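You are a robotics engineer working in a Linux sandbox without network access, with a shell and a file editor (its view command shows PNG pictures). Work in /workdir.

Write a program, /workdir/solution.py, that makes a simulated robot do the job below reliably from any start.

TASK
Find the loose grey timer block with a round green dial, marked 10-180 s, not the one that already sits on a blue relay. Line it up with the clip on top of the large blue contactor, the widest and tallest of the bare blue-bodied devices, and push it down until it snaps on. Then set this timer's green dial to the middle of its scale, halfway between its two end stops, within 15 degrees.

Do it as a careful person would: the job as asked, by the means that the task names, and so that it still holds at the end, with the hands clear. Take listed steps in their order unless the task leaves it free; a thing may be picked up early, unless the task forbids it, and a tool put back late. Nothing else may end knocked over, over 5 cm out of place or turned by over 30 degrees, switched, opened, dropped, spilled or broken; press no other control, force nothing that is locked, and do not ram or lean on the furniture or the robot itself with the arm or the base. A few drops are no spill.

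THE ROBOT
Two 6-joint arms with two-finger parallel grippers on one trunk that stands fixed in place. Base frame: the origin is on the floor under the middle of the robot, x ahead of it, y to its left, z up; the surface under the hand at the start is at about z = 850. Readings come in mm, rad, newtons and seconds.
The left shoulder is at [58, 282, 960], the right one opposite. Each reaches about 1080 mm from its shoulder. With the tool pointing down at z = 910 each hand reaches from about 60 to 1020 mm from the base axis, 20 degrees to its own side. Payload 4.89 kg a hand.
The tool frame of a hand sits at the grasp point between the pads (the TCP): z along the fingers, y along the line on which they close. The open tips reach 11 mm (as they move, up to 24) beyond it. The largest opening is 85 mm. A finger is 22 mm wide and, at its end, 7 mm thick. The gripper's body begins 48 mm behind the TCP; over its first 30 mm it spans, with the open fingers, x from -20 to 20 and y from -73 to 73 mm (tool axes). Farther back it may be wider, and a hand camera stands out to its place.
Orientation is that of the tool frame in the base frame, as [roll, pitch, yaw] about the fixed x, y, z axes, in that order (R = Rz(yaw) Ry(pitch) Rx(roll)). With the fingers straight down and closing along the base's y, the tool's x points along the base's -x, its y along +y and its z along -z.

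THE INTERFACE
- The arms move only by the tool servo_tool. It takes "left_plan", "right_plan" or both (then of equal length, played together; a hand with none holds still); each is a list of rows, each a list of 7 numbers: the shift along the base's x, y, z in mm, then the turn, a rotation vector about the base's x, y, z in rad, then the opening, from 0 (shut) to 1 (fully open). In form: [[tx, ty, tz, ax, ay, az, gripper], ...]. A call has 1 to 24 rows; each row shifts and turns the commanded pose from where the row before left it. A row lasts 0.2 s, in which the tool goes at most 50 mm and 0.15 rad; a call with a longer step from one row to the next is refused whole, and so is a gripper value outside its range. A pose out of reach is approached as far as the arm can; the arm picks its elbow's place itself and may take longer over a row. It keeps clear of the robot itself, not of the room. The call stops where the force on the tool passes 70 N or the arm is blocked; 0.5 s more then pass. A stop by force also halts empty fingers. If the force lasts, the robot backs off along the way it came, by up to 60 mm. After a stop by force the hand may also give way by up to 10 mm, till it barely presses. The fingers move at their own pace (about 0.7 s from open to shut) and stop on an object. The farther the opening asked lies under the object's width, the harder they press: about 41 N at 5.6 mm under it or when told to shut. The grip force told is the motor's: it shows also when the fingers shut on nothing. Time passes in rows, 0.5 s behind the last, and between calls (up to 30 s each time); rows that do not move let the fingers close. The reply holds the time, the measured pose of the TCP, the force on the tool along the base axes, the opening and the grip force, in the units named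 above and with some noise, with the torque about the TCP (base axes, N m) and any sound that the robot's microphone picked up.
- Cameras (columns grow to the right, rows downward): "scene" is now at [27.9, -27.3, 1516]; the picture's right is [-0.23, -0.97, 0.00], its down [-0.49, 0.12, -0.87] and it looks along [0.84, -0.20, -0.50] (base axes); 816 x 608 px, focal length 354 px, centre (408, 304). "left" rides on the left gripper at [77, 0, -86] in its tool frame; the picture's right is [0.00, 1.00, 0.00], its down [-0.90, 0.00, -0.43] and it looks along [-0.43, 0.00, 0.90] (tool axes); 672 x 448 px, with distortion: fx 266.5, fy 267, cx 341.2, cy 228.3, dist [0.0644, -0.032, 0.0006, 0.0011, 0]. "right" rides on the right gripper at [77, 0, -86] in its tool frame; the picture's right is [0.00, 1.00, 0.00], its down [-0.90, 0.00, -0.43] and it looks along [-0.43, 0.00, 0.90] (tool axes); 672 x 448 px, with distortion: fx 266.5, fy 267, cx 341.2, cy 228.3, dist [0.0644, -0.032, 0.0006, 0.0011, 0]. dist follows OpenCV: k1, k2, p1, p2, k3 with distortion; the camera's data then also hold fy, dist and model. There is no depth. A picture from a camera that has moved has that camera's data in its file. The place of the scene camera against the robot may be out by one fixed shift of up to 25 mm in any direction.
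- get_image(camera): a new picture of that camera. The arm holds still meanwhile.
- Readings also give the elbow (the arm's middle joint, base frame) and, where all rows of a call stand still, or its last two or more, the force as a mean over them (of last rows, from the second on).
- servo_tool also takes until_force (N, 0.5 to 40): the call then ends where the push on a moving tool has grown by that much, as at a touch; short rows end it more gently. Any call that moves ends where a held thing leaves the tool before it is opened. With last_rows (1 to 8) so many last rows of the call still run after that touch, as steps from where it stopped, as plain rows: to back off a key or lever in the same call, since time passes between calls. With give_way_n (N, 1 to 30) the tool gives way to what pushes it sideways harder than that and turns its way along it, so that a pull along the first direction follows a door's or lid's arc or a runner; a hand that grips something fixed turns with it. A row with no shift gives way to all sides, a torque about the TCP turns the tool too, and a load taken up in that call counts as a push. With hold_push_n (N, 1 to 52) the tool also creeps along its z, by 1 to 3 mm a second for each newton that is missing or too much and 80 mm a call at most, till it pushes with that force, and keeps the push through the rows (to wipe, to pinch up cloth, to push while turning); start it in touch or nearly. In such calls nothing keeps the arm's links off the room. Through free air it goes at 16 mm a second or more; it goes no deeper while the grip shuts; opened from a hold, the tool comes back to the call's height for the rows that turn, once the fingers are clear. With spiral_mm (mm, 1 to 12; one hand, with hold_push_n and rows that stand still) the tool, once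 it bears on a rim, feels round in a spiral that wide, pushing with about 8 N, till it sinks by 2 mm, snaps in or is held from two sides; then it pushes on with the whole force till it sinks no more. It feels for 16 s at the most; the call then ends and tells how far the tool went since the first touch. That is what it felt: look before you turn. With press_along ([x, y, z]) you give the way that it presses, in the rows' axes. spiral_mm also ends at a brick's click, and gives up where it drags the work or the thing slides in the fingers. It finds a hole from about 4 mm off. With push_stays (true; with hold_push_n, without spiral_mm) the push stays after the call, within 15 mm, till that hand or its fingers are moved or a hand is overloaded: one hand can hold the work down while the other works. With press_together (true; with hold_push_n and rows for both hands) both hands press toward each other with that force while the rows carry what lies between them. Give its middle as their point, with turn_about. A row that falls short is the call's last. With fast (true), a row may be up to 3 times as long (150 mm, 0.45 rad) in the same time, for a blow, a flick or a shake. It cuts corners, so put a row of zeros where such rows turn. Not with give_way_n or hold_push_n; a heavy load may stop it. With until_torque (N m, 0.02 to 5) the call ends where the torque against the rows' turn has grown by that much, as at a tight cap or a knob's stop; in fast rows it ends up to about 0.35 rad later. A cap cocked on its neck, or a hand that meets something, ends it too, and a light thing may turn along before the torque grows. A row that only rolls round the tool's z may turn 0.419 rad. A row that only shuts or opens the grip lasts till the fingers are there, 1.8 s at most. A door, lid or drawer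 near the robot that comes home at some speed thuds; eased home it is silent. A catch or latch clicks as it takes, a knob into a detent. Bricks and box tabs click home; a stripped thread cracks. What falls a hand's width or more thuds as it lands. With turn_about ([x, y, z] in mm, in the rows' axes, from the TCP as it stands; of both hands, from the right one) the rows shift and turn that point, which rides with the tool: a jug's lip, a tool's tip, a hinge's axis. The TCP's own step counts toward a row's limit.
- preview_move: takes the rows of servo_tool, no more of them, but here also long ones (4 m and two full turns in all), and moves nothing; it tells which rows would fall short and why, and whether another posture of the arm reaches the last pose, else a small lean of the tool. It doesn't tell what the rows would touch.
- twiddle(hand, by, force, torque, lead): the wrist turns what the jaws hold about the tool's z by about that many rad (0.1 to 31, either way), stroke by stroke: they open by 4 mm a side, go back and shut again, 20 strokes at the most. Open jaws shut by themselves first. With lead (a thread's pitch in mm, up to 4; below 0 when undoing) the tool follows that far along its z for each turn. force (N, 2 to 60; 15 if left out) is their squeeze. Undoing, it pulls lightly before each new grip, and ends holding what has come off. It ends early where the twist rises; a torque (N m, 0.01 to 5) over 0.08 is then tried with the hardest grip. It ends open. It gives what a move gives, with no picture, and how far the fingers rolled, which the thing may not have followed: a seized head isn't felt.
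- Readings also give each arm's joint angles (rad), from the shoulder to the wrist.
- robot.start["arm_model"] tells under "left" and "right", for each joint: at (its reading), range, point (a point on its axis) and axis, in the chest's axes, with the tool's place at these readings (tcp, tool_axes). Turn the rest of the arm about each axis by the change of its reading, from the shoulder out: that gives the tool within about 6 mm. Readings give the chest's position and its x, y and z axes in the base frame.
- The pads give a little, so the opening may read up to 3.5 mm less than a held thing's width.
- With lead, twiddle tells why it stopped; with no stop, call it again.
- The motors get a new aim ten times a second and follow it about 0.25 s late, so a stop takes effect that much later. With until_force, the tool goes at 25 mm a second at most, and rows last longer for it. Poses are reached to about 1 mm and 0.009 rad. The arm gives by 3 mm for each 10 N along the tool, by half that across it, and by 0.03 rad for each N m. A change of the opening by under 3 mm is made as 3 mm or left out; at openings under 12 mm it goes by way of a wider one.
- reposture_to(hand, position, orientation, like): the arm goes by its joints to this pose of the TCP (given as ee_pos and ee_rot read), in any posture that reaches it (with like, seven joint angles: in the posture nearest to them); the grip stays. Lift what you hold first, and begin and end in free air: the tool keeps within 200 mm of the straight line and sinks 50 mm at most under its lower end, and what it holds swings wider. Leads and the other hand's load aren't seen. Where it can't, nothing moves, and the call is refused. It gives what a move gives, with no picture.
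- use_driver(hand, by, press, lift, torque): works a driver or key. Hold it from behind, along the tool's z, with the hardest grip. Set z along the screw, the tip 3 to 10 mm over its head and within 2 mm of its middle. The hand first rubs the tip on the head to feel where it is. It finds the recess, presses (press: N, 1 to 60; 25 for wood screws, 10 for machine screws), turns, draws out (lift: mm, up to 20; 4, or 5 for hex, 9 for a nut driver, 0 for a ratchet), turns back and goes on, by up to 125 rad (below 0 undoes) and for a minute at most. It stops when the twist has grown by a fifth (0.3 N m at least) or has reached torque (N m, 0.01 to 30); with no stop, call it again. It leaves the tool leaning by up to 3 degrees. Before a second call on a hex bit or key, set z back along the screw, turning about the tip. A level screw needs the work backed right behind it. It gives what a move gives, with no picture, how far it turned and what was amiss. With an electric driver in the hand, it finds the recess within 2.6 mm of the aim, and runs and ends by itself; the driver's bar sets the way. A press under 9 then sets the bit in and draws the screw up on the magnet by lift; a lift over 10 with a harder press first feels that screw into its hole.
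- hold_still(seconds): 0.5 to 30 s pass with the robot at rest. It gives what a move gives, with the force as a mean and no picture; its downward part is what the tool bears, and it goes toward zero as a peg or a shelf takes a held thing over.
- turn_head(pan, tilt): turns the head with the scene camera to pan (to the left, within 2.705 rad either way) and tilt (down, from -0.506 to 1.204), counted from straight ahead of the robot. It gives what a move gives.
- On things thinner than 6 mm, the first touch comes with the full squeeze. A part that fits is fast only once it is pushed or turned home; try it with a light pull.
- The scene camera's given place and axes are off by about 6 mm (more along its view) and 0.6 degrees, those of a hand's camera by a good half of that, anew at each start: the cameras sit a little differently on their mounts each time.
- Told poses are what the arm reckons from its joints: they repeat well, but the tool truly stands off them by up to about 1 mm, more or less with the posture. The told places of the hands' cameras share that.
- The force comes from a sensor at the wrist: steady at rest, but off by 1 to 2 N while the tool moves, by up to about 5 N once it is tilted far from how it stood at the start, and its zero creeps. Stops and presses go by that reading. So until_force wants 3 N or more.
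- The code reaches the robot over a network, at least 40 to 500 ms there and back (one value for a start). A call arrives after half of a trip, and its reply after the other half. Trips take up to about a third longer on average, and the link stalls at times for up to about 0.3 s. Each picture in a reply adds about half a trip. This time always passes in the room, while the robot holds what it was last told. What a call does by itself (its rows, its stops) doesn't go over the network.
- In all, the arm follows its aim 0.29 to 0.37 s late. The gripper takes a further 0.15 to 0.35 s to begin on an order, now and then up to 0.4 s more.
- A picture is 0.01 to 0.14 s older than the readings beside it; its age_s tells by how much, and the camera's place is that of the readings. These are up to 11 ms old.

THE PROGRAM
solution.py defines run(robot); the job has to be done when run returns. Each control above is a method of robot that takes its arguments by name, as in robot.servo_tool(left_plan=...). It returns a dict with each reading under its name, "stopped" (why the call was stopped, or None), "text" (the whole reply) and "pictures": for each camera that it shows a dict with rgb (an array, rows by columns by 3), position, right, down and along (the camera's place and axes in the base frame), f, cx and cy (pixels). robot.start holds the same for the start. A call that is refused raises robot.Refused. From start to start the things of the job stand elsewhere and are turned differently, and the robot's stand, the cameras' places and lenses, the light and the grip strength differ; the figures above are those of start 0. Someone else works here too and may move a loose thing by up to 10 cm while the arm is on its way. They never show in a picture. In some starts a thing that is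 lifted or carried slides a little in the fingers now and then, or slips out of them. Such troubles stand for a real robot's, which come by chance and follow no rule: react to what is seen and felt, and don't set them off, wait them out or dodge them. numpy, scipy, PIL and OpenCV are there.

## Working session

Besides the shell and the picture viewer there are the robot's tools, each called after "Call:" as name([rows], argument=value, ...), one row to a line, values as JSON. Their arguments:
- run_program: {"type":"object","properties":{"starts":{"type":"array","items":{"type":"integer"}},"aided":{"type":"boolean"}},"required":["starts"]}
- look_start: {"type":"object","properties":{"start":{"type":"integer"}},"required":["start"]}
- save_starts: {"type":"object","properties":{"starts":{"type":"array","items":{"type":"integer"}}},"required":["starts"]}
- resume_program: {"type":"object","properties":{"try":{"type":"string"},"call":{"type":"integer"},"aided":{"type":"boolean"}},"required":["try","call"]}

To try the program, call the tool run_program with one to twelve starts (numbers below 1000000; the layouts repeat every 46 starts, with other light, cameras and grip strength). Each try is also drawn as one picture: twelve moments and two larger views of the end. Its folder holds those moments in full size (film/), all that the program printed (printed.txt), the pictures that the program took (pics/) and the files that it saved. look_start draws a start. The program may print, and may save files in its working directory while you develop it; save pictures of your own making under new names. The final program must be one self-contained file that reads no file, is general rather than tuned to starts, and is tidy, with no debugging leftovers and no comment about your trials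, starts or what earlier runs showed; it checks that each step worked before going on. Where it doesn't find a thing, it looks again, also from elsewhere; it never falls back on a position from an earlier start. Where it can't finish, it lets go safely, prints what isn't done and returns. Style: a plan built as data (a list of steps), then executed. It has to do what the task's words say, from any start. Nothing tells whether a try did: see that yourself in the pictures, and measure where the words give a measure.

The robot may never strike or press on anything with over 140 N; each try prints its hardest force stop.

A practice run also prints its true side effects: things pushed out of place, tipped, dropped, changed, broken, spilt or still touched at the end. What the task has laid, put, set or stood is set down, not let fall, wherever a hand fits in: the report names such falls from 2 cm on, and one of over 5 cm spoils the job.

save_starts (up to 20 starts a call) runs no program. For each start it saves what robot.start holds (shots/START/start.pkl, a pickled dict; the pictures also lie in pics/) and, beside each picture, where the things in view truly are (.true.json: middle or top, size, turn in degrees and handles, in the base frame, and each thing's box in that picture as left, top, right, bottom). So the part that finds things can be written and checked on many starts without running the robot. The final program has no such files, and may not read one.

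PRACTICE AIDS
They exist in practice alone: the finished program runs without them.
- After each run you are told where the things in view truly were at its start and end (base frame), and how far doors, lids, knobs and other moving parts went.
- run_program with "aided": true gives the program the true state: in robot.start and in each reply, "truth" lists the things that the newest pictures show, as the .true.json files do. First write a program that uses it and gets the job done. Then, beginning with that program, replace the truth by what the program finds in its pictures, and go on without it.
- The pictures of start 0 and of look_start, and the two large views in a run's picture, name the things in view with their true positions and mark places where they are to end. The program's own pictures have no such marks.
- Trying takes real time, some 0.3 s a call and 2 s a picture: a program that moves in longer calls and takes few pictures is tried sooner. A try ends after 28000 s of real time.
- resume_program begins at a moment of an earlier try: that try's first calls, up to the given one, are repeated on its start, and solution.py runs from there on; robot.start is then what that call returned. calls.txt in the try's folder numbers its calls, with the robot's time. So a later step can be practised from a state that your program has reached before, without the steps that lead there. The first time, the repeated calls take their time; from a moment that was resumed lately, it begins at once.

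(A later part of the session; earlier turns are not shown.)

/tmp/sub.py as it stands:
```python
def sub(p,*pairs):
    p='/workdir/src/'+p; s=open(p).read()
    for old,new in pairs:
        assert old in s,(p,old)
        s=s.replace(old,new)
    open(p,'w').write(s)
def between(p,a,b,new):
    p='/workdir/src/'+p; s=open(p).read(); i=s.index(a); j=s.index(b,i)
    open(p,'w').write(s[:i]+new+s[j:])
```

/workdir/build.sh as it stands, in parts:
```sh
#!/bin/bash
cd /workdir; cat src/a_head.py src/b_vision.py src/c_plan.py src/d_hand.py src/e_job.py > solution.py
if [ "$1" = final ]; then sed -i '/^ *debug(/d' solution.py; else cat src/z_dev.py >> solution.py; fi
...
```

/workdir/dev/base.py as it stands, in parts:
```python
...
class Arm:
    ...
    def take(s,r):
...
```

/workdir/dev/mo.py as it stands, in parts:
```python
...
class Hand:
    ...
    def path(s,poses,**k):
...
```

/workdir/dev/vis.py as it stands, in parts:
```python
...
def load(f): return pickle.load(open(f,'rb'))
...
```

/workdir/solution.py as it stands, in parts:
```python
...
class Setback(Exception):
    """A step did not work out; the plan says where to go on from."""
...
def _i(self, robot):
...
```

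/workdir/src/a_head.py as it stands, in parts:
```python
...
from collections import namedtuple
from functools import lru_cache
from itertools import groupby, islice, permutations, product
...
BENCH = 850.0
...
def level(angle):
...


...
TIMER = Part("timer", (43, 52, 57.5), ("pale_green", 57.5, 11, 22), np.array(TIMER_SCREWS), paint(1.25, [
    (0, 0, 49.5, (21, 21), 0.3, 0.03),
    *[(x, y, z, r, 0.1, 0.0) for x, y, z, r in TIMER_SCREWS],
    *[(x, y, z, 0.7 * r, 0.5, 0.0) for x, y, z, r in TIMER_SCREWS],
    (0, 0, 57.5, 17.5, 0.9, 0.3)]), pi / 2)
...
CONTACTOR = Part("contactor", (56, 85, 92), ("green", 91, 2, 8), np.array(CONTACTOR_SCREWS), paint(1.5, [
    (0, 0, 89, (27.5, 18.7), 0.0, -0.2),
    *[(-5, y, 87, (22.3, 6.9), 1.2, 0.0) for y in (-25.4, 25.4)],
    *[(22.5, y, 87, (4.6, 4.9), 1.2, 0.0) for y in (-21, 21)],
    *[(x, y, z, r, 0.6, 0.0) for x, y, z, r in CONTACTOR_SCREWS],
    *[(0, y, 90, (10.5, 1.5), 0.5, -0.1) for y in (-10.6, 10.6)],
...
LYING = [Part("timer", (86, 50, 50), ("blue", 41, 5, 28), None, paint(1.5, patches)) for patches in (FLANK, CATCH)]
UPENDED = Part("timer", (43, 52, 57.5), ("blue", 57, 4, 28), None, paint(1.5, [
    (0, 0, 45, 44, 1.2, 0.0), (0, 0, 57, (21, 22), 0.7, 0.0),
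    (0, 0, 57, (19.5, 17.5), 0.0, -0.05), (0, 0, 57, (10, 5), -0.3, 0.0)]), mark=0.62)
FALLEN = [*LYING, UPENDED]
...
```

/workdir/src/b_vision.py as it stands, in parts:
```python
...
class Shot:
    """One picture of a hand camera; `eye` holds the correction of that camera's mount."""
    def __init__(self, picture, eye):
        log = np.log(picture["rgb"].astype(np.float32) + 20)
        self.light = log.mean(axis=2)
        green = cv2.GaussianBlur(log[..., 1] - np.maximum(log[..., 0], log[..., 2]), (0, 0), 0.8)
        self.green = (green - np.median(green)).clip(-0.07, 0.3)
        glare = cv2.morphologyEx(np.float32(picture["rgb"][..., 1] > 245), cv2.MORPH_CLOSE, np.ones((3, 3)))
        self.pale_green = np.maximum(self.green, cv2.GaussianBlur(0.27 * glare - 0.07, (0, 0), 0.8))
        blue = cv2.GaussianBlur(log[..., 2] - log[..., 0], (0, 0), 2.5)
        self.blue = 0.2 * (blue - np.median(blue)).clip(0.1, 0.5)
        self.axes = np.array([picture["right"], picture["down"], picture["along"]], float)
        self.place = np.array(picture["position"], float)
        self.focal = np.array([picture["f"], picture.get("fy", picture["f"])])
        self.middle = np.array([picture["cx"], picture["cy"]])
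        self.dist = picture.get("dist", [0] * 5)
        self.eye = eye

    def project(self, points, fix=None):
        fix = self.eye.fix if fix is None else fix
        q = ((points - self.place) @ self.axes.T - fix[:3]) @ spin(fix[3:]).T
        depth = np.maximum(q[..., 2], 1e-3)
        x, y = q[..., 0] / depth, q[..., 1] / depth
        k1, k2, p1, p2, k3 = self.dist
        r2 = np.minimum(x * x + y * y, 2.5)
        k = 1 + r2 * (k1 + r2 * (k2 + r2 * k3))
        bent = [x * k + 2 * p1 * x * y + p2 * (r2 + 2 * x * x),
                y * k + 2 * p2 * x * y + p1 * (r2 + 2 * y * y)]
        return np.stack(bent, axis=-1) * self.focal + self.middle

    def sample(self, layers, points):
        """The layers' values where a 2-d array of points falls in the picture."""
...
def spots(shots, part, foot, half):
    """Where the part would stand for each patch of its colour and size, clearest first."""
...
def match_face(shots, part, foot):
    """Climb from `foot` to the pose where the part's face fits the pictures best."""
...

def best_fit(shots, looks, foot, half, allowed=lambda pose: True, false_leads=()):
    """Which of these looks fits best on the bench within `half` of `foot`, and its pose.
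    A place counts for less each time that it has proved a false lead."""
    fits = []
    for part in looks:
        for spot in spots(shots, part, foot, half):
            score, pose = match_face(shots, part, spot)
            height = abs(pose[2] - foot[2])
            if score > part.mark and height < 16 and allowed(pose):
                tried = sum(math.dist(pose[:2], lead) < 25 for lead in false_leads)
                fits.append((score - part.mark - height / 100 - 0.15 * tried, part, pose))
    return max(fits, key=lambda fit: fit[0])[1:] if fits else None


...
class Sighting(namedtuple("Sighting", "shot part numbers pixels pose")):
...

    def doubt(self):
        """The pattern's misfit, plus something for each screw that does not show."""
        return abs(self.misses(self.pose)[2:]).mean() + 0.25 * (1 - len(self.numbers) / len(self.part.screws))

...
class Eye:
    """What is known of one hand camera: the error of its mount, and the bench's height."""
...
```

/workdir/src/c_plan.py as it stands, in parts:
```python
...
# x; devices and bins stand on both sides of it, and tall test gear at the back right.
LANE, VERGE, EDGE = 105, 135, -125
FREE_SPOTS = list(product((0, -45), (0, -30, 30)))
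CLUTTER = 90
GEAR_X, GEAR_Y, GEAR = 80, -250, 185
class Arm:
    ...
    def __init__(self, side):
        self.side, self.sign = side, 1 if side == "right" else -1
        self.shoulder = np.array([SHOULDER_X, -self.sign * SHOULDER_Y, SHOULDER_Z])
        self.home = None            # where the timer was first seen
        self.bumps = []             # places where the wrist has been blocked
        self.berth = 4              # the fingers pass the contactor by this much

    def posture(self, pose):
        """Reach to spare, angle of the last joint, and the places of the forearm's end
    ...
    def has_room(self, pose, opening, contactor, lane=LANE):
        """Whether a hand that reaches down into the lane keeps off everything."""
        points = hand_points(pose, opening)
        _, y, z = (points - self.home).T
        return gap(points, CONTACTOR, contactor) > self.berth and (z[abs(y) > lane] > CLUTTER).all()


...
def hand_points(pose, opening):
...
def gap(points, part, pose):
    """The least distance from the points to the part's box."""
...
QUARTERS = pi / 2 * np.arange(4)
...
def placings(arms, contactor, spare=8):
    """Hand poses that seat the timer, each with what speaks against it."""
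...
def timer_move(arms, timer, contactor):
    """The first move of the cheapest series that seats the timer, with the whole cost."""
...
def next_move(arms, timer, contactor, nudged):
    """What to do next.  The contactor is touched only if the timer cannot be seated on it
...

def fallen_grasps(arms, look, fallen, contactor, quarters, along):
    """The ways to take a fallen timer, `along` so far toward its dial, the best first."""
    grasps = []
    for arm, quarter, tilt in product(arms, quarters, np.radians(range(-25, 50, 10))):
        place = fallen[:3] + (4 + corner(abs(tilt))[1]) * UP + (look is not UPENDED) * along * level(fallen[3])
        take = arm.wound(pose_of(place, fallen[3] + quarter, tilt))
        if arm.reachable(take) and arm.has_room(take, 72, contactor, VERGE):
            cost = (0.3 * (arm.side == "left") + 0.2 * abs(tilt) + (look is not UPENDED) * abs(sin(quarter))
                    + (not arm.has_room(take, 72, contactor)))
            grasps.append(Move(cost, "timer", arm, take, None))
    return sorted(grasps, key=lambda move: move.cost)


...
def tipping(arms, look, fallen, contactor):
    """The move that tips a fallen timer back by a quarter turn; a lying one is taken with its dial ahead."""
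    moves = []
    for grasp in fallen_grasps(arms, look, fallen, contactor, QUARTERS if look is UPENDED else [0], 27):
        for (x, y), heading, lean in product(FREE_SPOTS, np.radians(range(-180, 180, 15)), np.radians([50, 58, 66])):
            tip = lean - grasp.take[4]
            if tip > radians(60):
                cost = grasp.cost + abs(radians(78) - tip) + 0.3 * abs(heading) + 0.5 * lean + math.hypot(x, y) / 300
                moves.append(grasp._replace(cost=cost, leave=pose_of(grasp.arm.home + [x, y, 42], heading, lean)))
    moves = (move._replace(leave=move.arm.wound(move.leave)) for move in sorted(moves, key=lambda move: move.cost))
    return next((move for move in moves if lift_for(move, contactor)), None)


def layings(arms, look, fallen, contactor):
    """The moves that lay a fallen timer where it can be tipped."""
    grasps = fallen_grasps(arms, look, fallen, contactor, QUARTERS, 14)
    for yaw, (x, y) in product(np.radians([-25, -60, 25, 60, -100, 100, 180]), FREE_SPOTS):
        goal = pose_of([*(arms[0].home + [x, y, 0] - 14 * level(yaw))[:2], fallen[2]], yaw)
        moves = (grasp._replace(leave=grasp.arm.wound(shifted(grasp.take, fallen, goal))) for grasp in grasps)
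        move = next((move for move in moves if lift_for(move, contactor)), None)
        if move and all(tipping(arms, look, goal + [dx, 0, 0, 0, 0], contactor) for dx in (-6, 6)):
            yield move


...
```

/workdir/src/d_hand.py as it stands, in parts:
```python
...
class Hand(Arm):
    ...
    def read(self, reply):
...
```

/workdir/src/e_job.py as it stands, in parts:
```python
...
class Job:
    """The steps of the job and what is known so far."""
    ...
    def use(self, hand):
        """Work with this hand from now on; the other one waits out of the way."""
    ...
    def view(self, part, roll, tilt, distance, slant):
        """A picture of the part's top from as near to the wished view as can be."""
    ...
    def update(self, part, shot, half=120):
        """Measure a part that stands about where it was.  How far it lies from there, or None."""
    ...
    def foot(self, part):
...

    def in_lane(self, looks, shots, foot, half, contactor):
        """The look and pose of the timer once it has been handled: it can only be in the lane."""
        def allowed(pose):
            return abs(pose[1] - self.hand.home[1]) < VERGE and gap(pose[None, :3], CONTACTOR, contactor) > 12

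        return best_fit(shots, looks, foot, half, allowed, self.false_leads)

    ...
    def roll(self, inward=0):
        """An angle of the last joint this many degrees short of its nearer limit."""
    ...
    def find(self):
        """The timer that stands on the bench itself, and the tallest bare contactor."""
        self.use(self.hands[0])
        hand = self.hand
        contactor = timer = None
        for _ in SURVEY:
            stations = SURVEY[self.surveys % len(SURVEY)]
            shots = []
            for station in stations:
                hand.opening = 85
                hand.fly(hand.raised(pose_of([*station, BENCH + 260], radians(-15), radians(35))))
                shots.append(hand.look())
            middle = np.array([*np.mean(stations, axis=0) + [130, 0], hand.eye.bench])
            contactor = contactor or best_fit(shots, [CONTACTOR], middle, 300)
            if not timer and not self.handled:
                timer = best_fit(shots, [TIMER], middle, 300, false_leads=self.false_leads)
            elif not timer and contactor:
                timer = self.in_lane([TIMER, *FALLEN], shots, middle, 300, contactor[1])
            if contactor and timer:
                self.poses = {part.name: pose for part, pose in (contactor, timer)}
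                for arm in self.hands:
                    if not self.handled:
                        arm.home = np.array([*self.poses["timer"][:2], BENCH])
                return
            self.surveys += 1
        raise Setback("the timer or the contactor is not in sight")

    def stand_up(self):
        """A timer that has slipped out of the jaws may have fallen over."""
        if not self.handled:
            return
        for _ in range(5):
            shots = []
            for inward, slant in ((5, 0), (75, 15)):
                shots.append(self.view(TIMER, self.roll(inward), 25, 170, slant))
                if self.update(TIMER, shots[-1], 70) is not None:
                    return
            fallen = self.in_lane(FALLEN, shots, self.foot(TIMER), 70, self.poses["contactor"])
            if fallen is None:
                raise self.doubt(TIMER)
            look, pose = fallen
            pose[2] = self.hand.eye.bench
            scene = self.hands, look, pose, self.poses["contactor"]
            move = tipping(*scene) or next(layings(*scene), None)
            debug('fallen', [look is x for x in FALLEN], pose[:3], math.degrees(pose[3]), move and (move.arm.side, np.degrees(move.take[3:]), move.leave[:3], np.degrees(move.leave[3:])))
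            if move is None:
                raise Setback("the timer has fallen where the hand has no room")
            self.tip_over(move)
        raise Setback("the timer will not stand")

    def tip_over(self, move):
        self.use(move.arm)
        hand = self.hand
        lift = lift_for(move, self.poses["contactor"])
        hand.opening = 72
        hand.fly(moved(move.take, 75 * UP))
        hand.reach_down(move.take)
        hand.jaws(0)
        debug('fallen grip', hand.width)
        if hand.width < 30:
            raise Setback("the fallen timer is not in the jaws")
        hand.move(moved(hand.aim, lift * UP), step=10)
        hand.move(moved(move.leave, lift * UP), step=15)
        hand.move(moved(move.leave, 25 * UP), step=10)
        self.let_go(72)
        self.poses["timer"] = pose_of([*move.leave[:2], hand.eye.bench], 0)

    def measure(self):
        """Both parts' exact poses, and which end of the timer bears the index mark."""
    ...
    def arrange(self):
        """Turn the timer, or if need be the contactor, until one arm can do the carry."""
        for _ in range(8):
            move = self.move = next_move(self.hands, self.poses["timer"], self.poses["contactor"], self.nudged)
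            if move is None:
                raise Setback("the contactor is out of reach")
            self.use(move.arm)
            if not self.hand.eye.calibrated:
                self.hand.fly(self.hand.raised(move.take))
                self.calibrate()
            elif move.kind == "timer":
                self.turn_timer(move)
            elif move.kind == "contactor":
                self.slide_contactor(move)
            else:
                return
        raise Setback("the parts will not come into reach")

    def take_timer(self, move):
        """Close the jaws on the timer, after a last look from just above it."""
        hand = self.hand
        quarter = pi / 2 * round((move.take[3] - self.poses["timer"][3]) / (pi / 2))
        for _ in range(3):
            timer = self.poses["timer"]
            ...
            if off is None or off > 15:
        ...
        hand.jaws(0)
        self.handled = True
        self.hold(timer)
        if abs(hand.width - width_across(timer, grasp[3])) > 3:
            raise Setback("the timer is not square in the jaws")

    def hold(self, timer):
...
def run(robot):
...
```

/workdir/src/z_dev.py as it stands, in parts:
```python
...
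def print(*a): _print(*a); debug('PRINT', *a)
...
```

View /tmp/o.png

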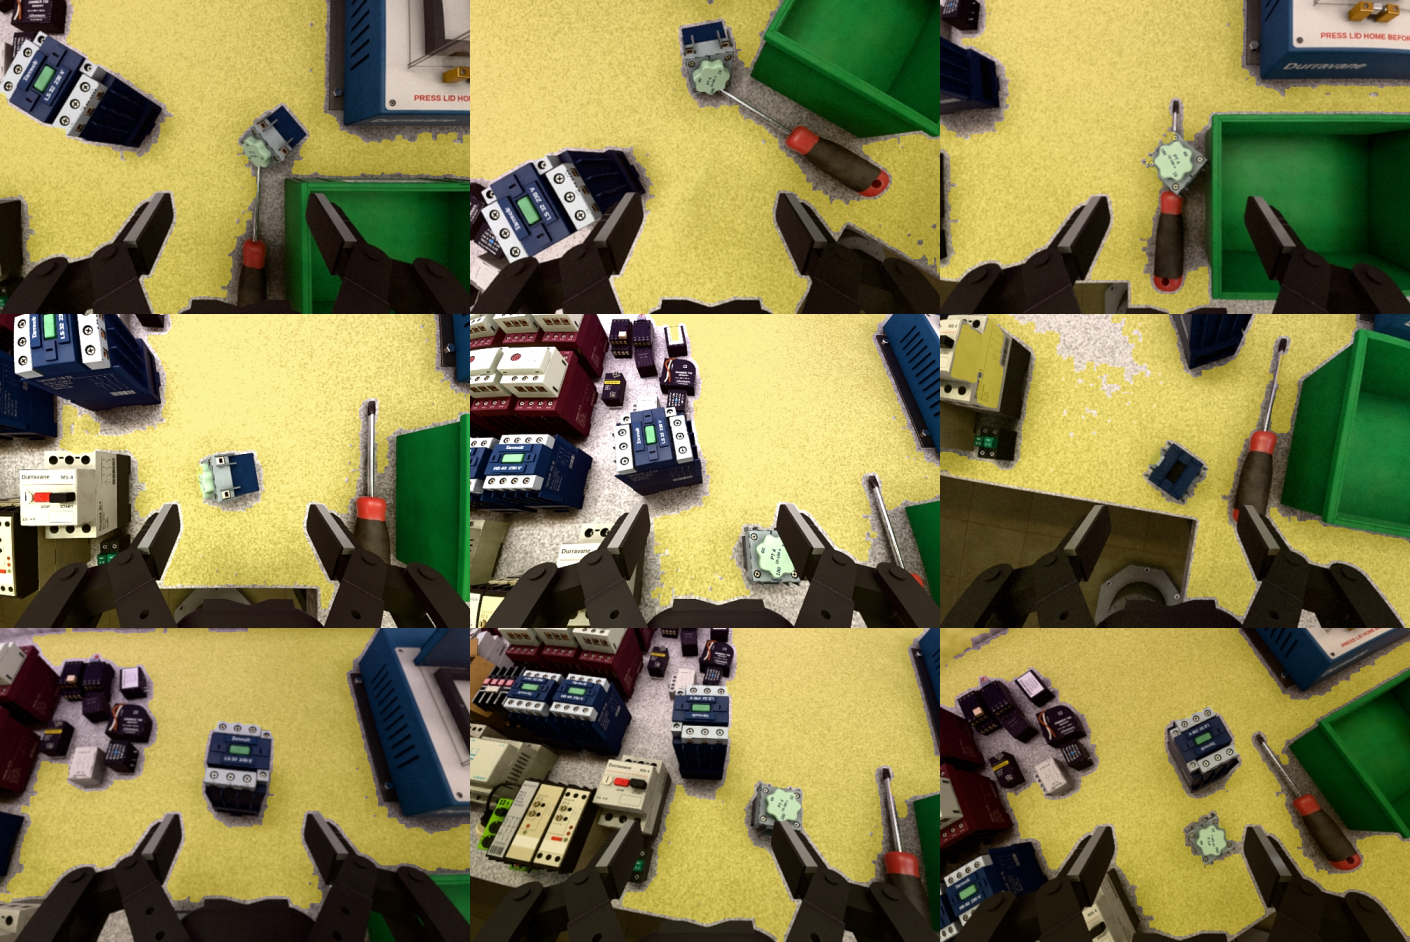

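```bash
cd /workdir && cat > dev/fp.py <<'EOF'
import sys,glob,time,pickle,os
debug=lambda *a:None
exec(open('/workdir/src/a_head.py').read()+open('/workdir/src/b_vision.py').read())
np.set_printoptions(precision=0,suppress=True,linewidth=160)
def go(fs):
    ds=[pickle.load(open(f,'rb')) for f in fs]; T={t['name']:t for d in ds for t in d['truth'] or []}; eye=Eye()
    if 'pneumatic timer' not in T or 'large contactor' not in T: return
    ss=[Shot(d['pic'],eye) for d in ds]; o=fs[0][5:-9]; home=np.array(T['pneumatic timer']['centre'][:2]); C=np.array(T['large contactor']['centre'][:2])
    mid=np.array([*home+[50,0],850.])
    for part in FALLEN:
        res=[match_face(ss,part,p) for p in spots(ss,part,mid,300)]
        bad=sorted([(round(float(r[0]-abs(r[1][2]-850)/100),2),tuple(int(v) for v in r[1][:2]-home)) for r in res if r[0]>part.mark and abs(r[1][2]-850)<16 and math.dist(r[1][:2],C)>50],reverse=True)[:2]
        o+=f' | {bad}'
    print(o)
seen=set(); k=0
for d in sorted(glob.glob('runs/0[12]*'),reverse=True):
    st=d.split('start')[-1]
    fs=sorted(glob.glob(d+'/p*.pkl'))
    if st in seen or len(fs)<2: continue
    seen.add(st); k+=1
    if k%2==int(sys.argv[1]): go(fs[:2])
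EOF
time (python3 dev/fp.py 0 > /tmp/a.txt & python3 dev/fp.py 1 > /tmp/b.txt; wait); cat /tmp/a.txt /tmp/b.txt
```

```text
025_start33 | [(0.36, (44, 249))] | [(0.49, (48, 239))] | []
025_start22 | [] | [(0.5, (44, -230)), (0.45, (49, 270))] | []
025_start13 | [] | [] | [(0.53, (140, -8))]
025_start11 | [(0.39, (48, 274))] | [] | []
021_start49 | [] | [(0.48, (-90, -233))] | []
021_start28 | [(0.4, (46, 274))] | [] | []
021_start18 | [(0.44, (54, 277))] | [] | []
020_start7 | [] | [] | []
020_start40 | [] | [] | []
020_start25 | [] | [] | []
020_start16 | [] | [] | []
019_start20 | [] | [] | []
015_start5 | [] | [] | []
013_start2 | [] | [] | []
025_start8 | [] | [] | []
025_start23 | [(0.43, (47, 250)), (0.36, (48, -235))] | [(0.44, (45, -233)), (0.43, (46, -233))] | []
025_start14 | [] | [(0.46, (46, 239))] | []
025_start12 | [(0.45, (50, 277))] | [] | []
021_start6 | [(0.45, (46, 279))] | [(0.37, (44, 283))] | []
021_start45 | [] | [(0.49, (43, -228))] | []
021_start21 | [(0.48, (45, 260))] | [(0.41, (47, 275))] | []
021_start10 | [] | [] | []
020_start43 | [] | [(0.44, (48, 269))] | []
020_start3 | [] | [] | []
020_start19 | [] | [] | []
019_start44 | [] | [] | []
019_start15 | [] | [] | []
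014_start0 | [(0.38, (45, 254)), (0.36, (47, -246))] | [(0.4, (51, 268)), (0.39, (46, -247))] | []
real	2m2.046s
user	3m44.302s
sys	0m13.004s
```

```bash
cd /workdir && python3 - <<'EOF'
import sys; sys.path.insert(0,'/tmp')
from sub import *
sub('a_head.py',('from functools import lru_cache','from functools import cached_property, lru_cache'))
sub('b_vision.py',
('''        log = np.log(picture["rgb"].astype(np.float32) + 20)
''','''        log = self.log = np.log(picture["rgb"].astype(np.float32) + 20)
'''),
('''    def project(self, points, fix=None):''','''    @cached_property
    def bare(self):
        """Where the bare bench shows: wide, even and of the commonest light colour."""
        log = cv2.GaussianBlur(self.log, (0, 0), 1.8)
        light = log.mean(axis=2)
        tint, bright = log - light[..., None], light > np.median(light)
        edges = cv2.morphologyEx(light, cv2.MORPH_GRADIENT, np.ones((5, 5)))
        mask = ((abs(tint - np.median(tint[bright], axis=0)).max(axis=2) < 0.08)
                & (abs(light - np.median(light[bright]) + 0.15) < 0.4) & (edges < 2.6 * np.median(edges[bright])))
        mask = cv2.morphologyEx(cv2.medianBlur(np.uint8(mask), 5), cv2.MORPH_OPEN, np.ones((9, 9)))
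        _, labels, stats, _ = cv2.connectedComponentsWithStats(mask)
        return np.float32(mask & (stats[labels, cv2.CC_STAT_AREA] > 20000))

    def project(self, points, fix=None):'''),
('''def best_fit(shots, looks, foot, half, allowed=lambda pose: True, false_leads=()):''','''def best_fit(shots, looks, foot, half, allowed=lambda place: True, false_leads=()):'''),
('''        for spot in spots(shots, part, foot, half):
''','''        for spot in filter(allowed, spots(shots, part, foot, half)):
'''),
('''height < 16 and allowed(pose):''','''height < 16 and allowed(pose[:3]):'''),
)
sub('c_plan.py',
('''LANE, VERGE, EDGE = 105, 135, -125
''','''LANE, VERGE, STRAY, EDGE = 105, 135, 210, -125
'''),
('''        self.berth = 4              # the fingers pass the contactor by this much
''','''        self.berth = 4              # the fingers pass the contactor by this much
        self.glimpse = None         # where a stray timer was last seen, and close pictures of that place
'''),
('''        """Whether a hand that reaches down into the lane keeps off everything."""
        points = hand_points(pose, opening)
        _, y, z = (points - self.home).T
        return gap(points, CONTACTOR, contactor) > self.berth and (z[abs(y) > lane] > CLUTTER).all()
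''','''        """Whether a hand that reaches down to the bench keeps off everything."""
        points = hand_points(pose, opening)
        x, y, z = (points - self.home).T
        tops = np.where((x > GEAR_X) & (y < GEAR_Y), GEAR, CLUTTER)
        return gap(points, CONTACTOR, contactor) > self.berth and self.seen_free(points[(abs(y) > lane) & (z < tops)])

    def seen_free(self, points):
        """Whether each point is right by the stray timer, or a picture shows bare bench behind it."""
        if self.glimpse is not None:
            place, shots = self.glimpse
            points = points[np.hypot(*(points - place)[:, :2].T) > 32]
            for shot in shots:
                if len(points):
                    points = points[shot.sample([shot.bare], points[None])[0][0] < 0.9]
        return not len(points)
'''),
('''def fallen_grasps(arms, look, fallen, contactor, quarters, along):
    """The ways to take a fallen timer, `along` so far toward its dial, the best first."""
''','''def lies(look):
    return any(look is way for way in LYING)


def fallen_grasps(arms, look, fallen, contactor, quarters, along):
    """The ways to take a fallen timer, `along` so far toward its dial, the best first."""
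'''),
('(look is not UPENDED) * along','lies(look) * along'),
('(look is not UPENDED) * abs(sin(quarter))','lies(look) * abs(sin(quarter))'),
('QUARTERS if look is UPENDED else [0]','[0] if lies(look) else QUARTERS'),
('''    """The moves that lay a fallen timer where it can be tipped."""''','''    """The moves that put a fallen timer where it can be tipped or, if it stands, taken to the contactor."""'''),
('''        if move and all(tipping(arms, look, goal + [dx, 0, 0, 0, 0], contactor) for dx in (-6, 6)):
''','''        if move and (timer_move(arms, goal, contactor) if look is TIMER else
                     all(tipping(arms, look, goal + [dx, 0, 0, 0, 0], contactor) for dx in (-6, 6))):
'''),
)
between('e_job.py','    def in_lane(','    def doubt(','''    def stray(self, looks, shots, foot, half, contactor):
        """The look and pose of a timer that may have fallen out of the jaws, so lies in or by the lane."""
        def allowed(place):
            return abs(place[1] - self.hand.home[1]) < STRAY and gap(place[None], CONTACTOR, contactor) > 12

        return best_fit(shots, looks, foot, half, allowed, self.false_leads)

''')
between('e_job.py','        for _ in range(5):\n            shots = []','    def tip_over(','''        for _ in range(5):
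            shots = [self.view(TIMER, self.roll(inward), 25, 170, slant) for inward, slant in ((5, 0), (75, 20))]
            if any(self.update(TIMER, shot, 70) is not None for shot in shots):
                fallen = TIMER, self.poses["timer"]
            else:
                fallen = self.stray(FALLEN, shots, self.foot(TIMER), 70, self.poses["contactor"])
            if fallen is None:
                raise self.doubt(TIMER)
            look, pose = fallen
            pose[2] = self.hand.eye.bench
            for arm in self.hands:
                arm.glimpse = pose[:3] + 12 * lies(look) * level(pose[3]), shots
            if look is TIMER:
                return
            scene = self.hands, look, pose, self.poses["contactor"]
            self.put_right(tipping(*scene) or next(layings(*scene), None))
        raise Setback("the timer will not stand")

''')
sub('e_job.py',
('self.in_lane(','self.stray('),
('''    def tip_over(self, move):
        self.use(move.arm)
''','''    def put_right(self, move):
        """Take a timer that lies or stands amiss, and set it down as the move says."""
        debug('fallen', move and (move.arm.side, move.take[:3], np.degrees(move.take[3:]), move.leave[:3], np.degrees(move.leave[3:])))
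        if move is None:
            raise Setback("the hand has no room at the timer")
        self.use(move.arm)
'''),
('''        debug('fallen grip', hand.width)
        if hand.width < 30:
            raise Setback("the fallen timer is not in the jaws")
''','''        self.handled = True
        debug('fallen grip', hand.width)
        if hand.width < 30:
            raise Setback("the timer is not in the jaws")
'''),
('''            move = self.move = next_move(self.hands, self.poses["timer"], self.poses["contactor"], self.nudged)
            if move is None:
                raise Setback("the contactor is out of reach")
            self.use(move.arm)
''','''            timer, contactor = self.poses["timer"], self.poses["contactor"]
            move = self.move = next_move(self.hands, timer, contactor, self.nudged)
            if move is None:
                if not placings(self.hands, contactor):
                    raise Setback("the contactor is out of reach")
                self.put_right(next(layings(self.hands, TIMER, timer, contactor), None))
                self.measure()
                continue
            self.use(move.arm)
'''))
EOF
./build.sh; cat dev/t6.py; cat > dev/mk.py <<'EOF'
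# dev: build a resume version with given state
import sys,subprocess
subprocess.run(['/workdir/build.sh'])
home,handled=sys.argv[1],sys.argv[2]
open('/workdir/solution.py','a').write(f'''
def _i2(self, robot):
    _i(self, robot); self.handled = {handled}
    for a in self.hands: a.home = np.array([{home}, BENCH])
Job.__init__ = _i2
''')
EOF
sed -n '92,99p' runs/025_start22/calls.txt
```

```text
1491 solution.py
import sys; sys.argv=sys.argv[:1]+sys.argv[1:]
from t5 import *
import random
random.seed(int(sys.argv[1])); n=0; bad=[]; nud=0
while n<int(sys.argv[2]):
    s=random.randrange(46); T,C=lay(s); r=random.uniform(50,100); a=random.uniform(0,2*pi); C[:3]+=r*level(a)
    dx,dy=(C-T)[:2]
    # keep off other things (rough)
    ok=np.hypot(dx,dy)>75 and dx>-95 and dy>(-100 if dx<60 else -130) and dx<340
    for (x,y,rr) in((-11,154,85),(-82,141,60),(195,102,55),(253,109,70),(328,111,60),(183,154,65),(82,238,80),(191,252,85),(-57,200,80)):
        ok&=np.hypot(dx-x,dy-y)>rr
    if not ok: continue
    n+=1; o=sim(T,C); nud+='C' in o
    if 'NONE' in o or 'LOOP' in o or 'dNone' in o: print(s,C[:2].round(),D(C[3]),(round(dx),round(dy)),o,flush=True)
print(n,'nudged',nud)
92 162.4 s servo_tool
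93 163.8 s servo_tool
94 165.7 s servo_tool
95 166.7 s servo_tool
96 167.8 s servo_tool
97 171.6 s servo_tool
98 174.6 s servo_tool
99 174.8 s get_image
```

```bash
cd /workdir && wc -l src/*.py solution.py && cat build.sh && ls dev runs 2>/dev/null | head -80
```

```text
   125 src/a_head.py
   300 src/b_vision.py
   374 src/c_plan.py
   143 src/d_hand.py
   498 src/e_job.py
    51 src/z_dev.py
  1491 solution.py
  2982 total
#!/bin/bash
cd /workdir; cat src/a_head.py src/b_vision.py src/c_plan.py src/d_hand.py src/e_job.py > solution.py
if [ "$1" = final ]; then sed -i '/^ *debug(/d' solution.py; else cat src/z_dev.py >> solution.py; fi
python3 -m pyflakes solution.py 2>/dev/null; python3 -c "import ast;ast.parse(open('solution.py').read())"; wc -l solution.py
dev:
ba0.py
base.py
bm.py
c3.py
c4.py
cal.py
cal2.py
e1.py
e2.py
e3.py
e4.py
e5.py
fl.py
fp.py
hd.py
hd2.py
hd3.py
hd4.py
hd5.py
lay_dev.py
layouts.py
ly.py
ly2.py
ly3.py
ly4.py
mk.py
mo.py
reg.py
sc.py
slips.py
sp.py
sp2.py
sp3.py
sp4.py
sp5.py
sum.py
sv.py
sv2.py
sv3.py
t5.py
t6.py
t7.py
t8.py
vis.py
x1.py

runs:
002_start1
005_start1
006_start45
007_start45
008_start91
009_start91
010_start91
011_start0
011_start10
011_start15
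011_start17
011_start2
011_start35
011_start4
011_start9
012_start0
013_start2
014_start0
014_start10
014_start15
014_start45
015_start10
015_start20
015_start43
015_start44
015_start45
015_start5
016_start10
017_start10
018_start10
019_start15
019_start20
```

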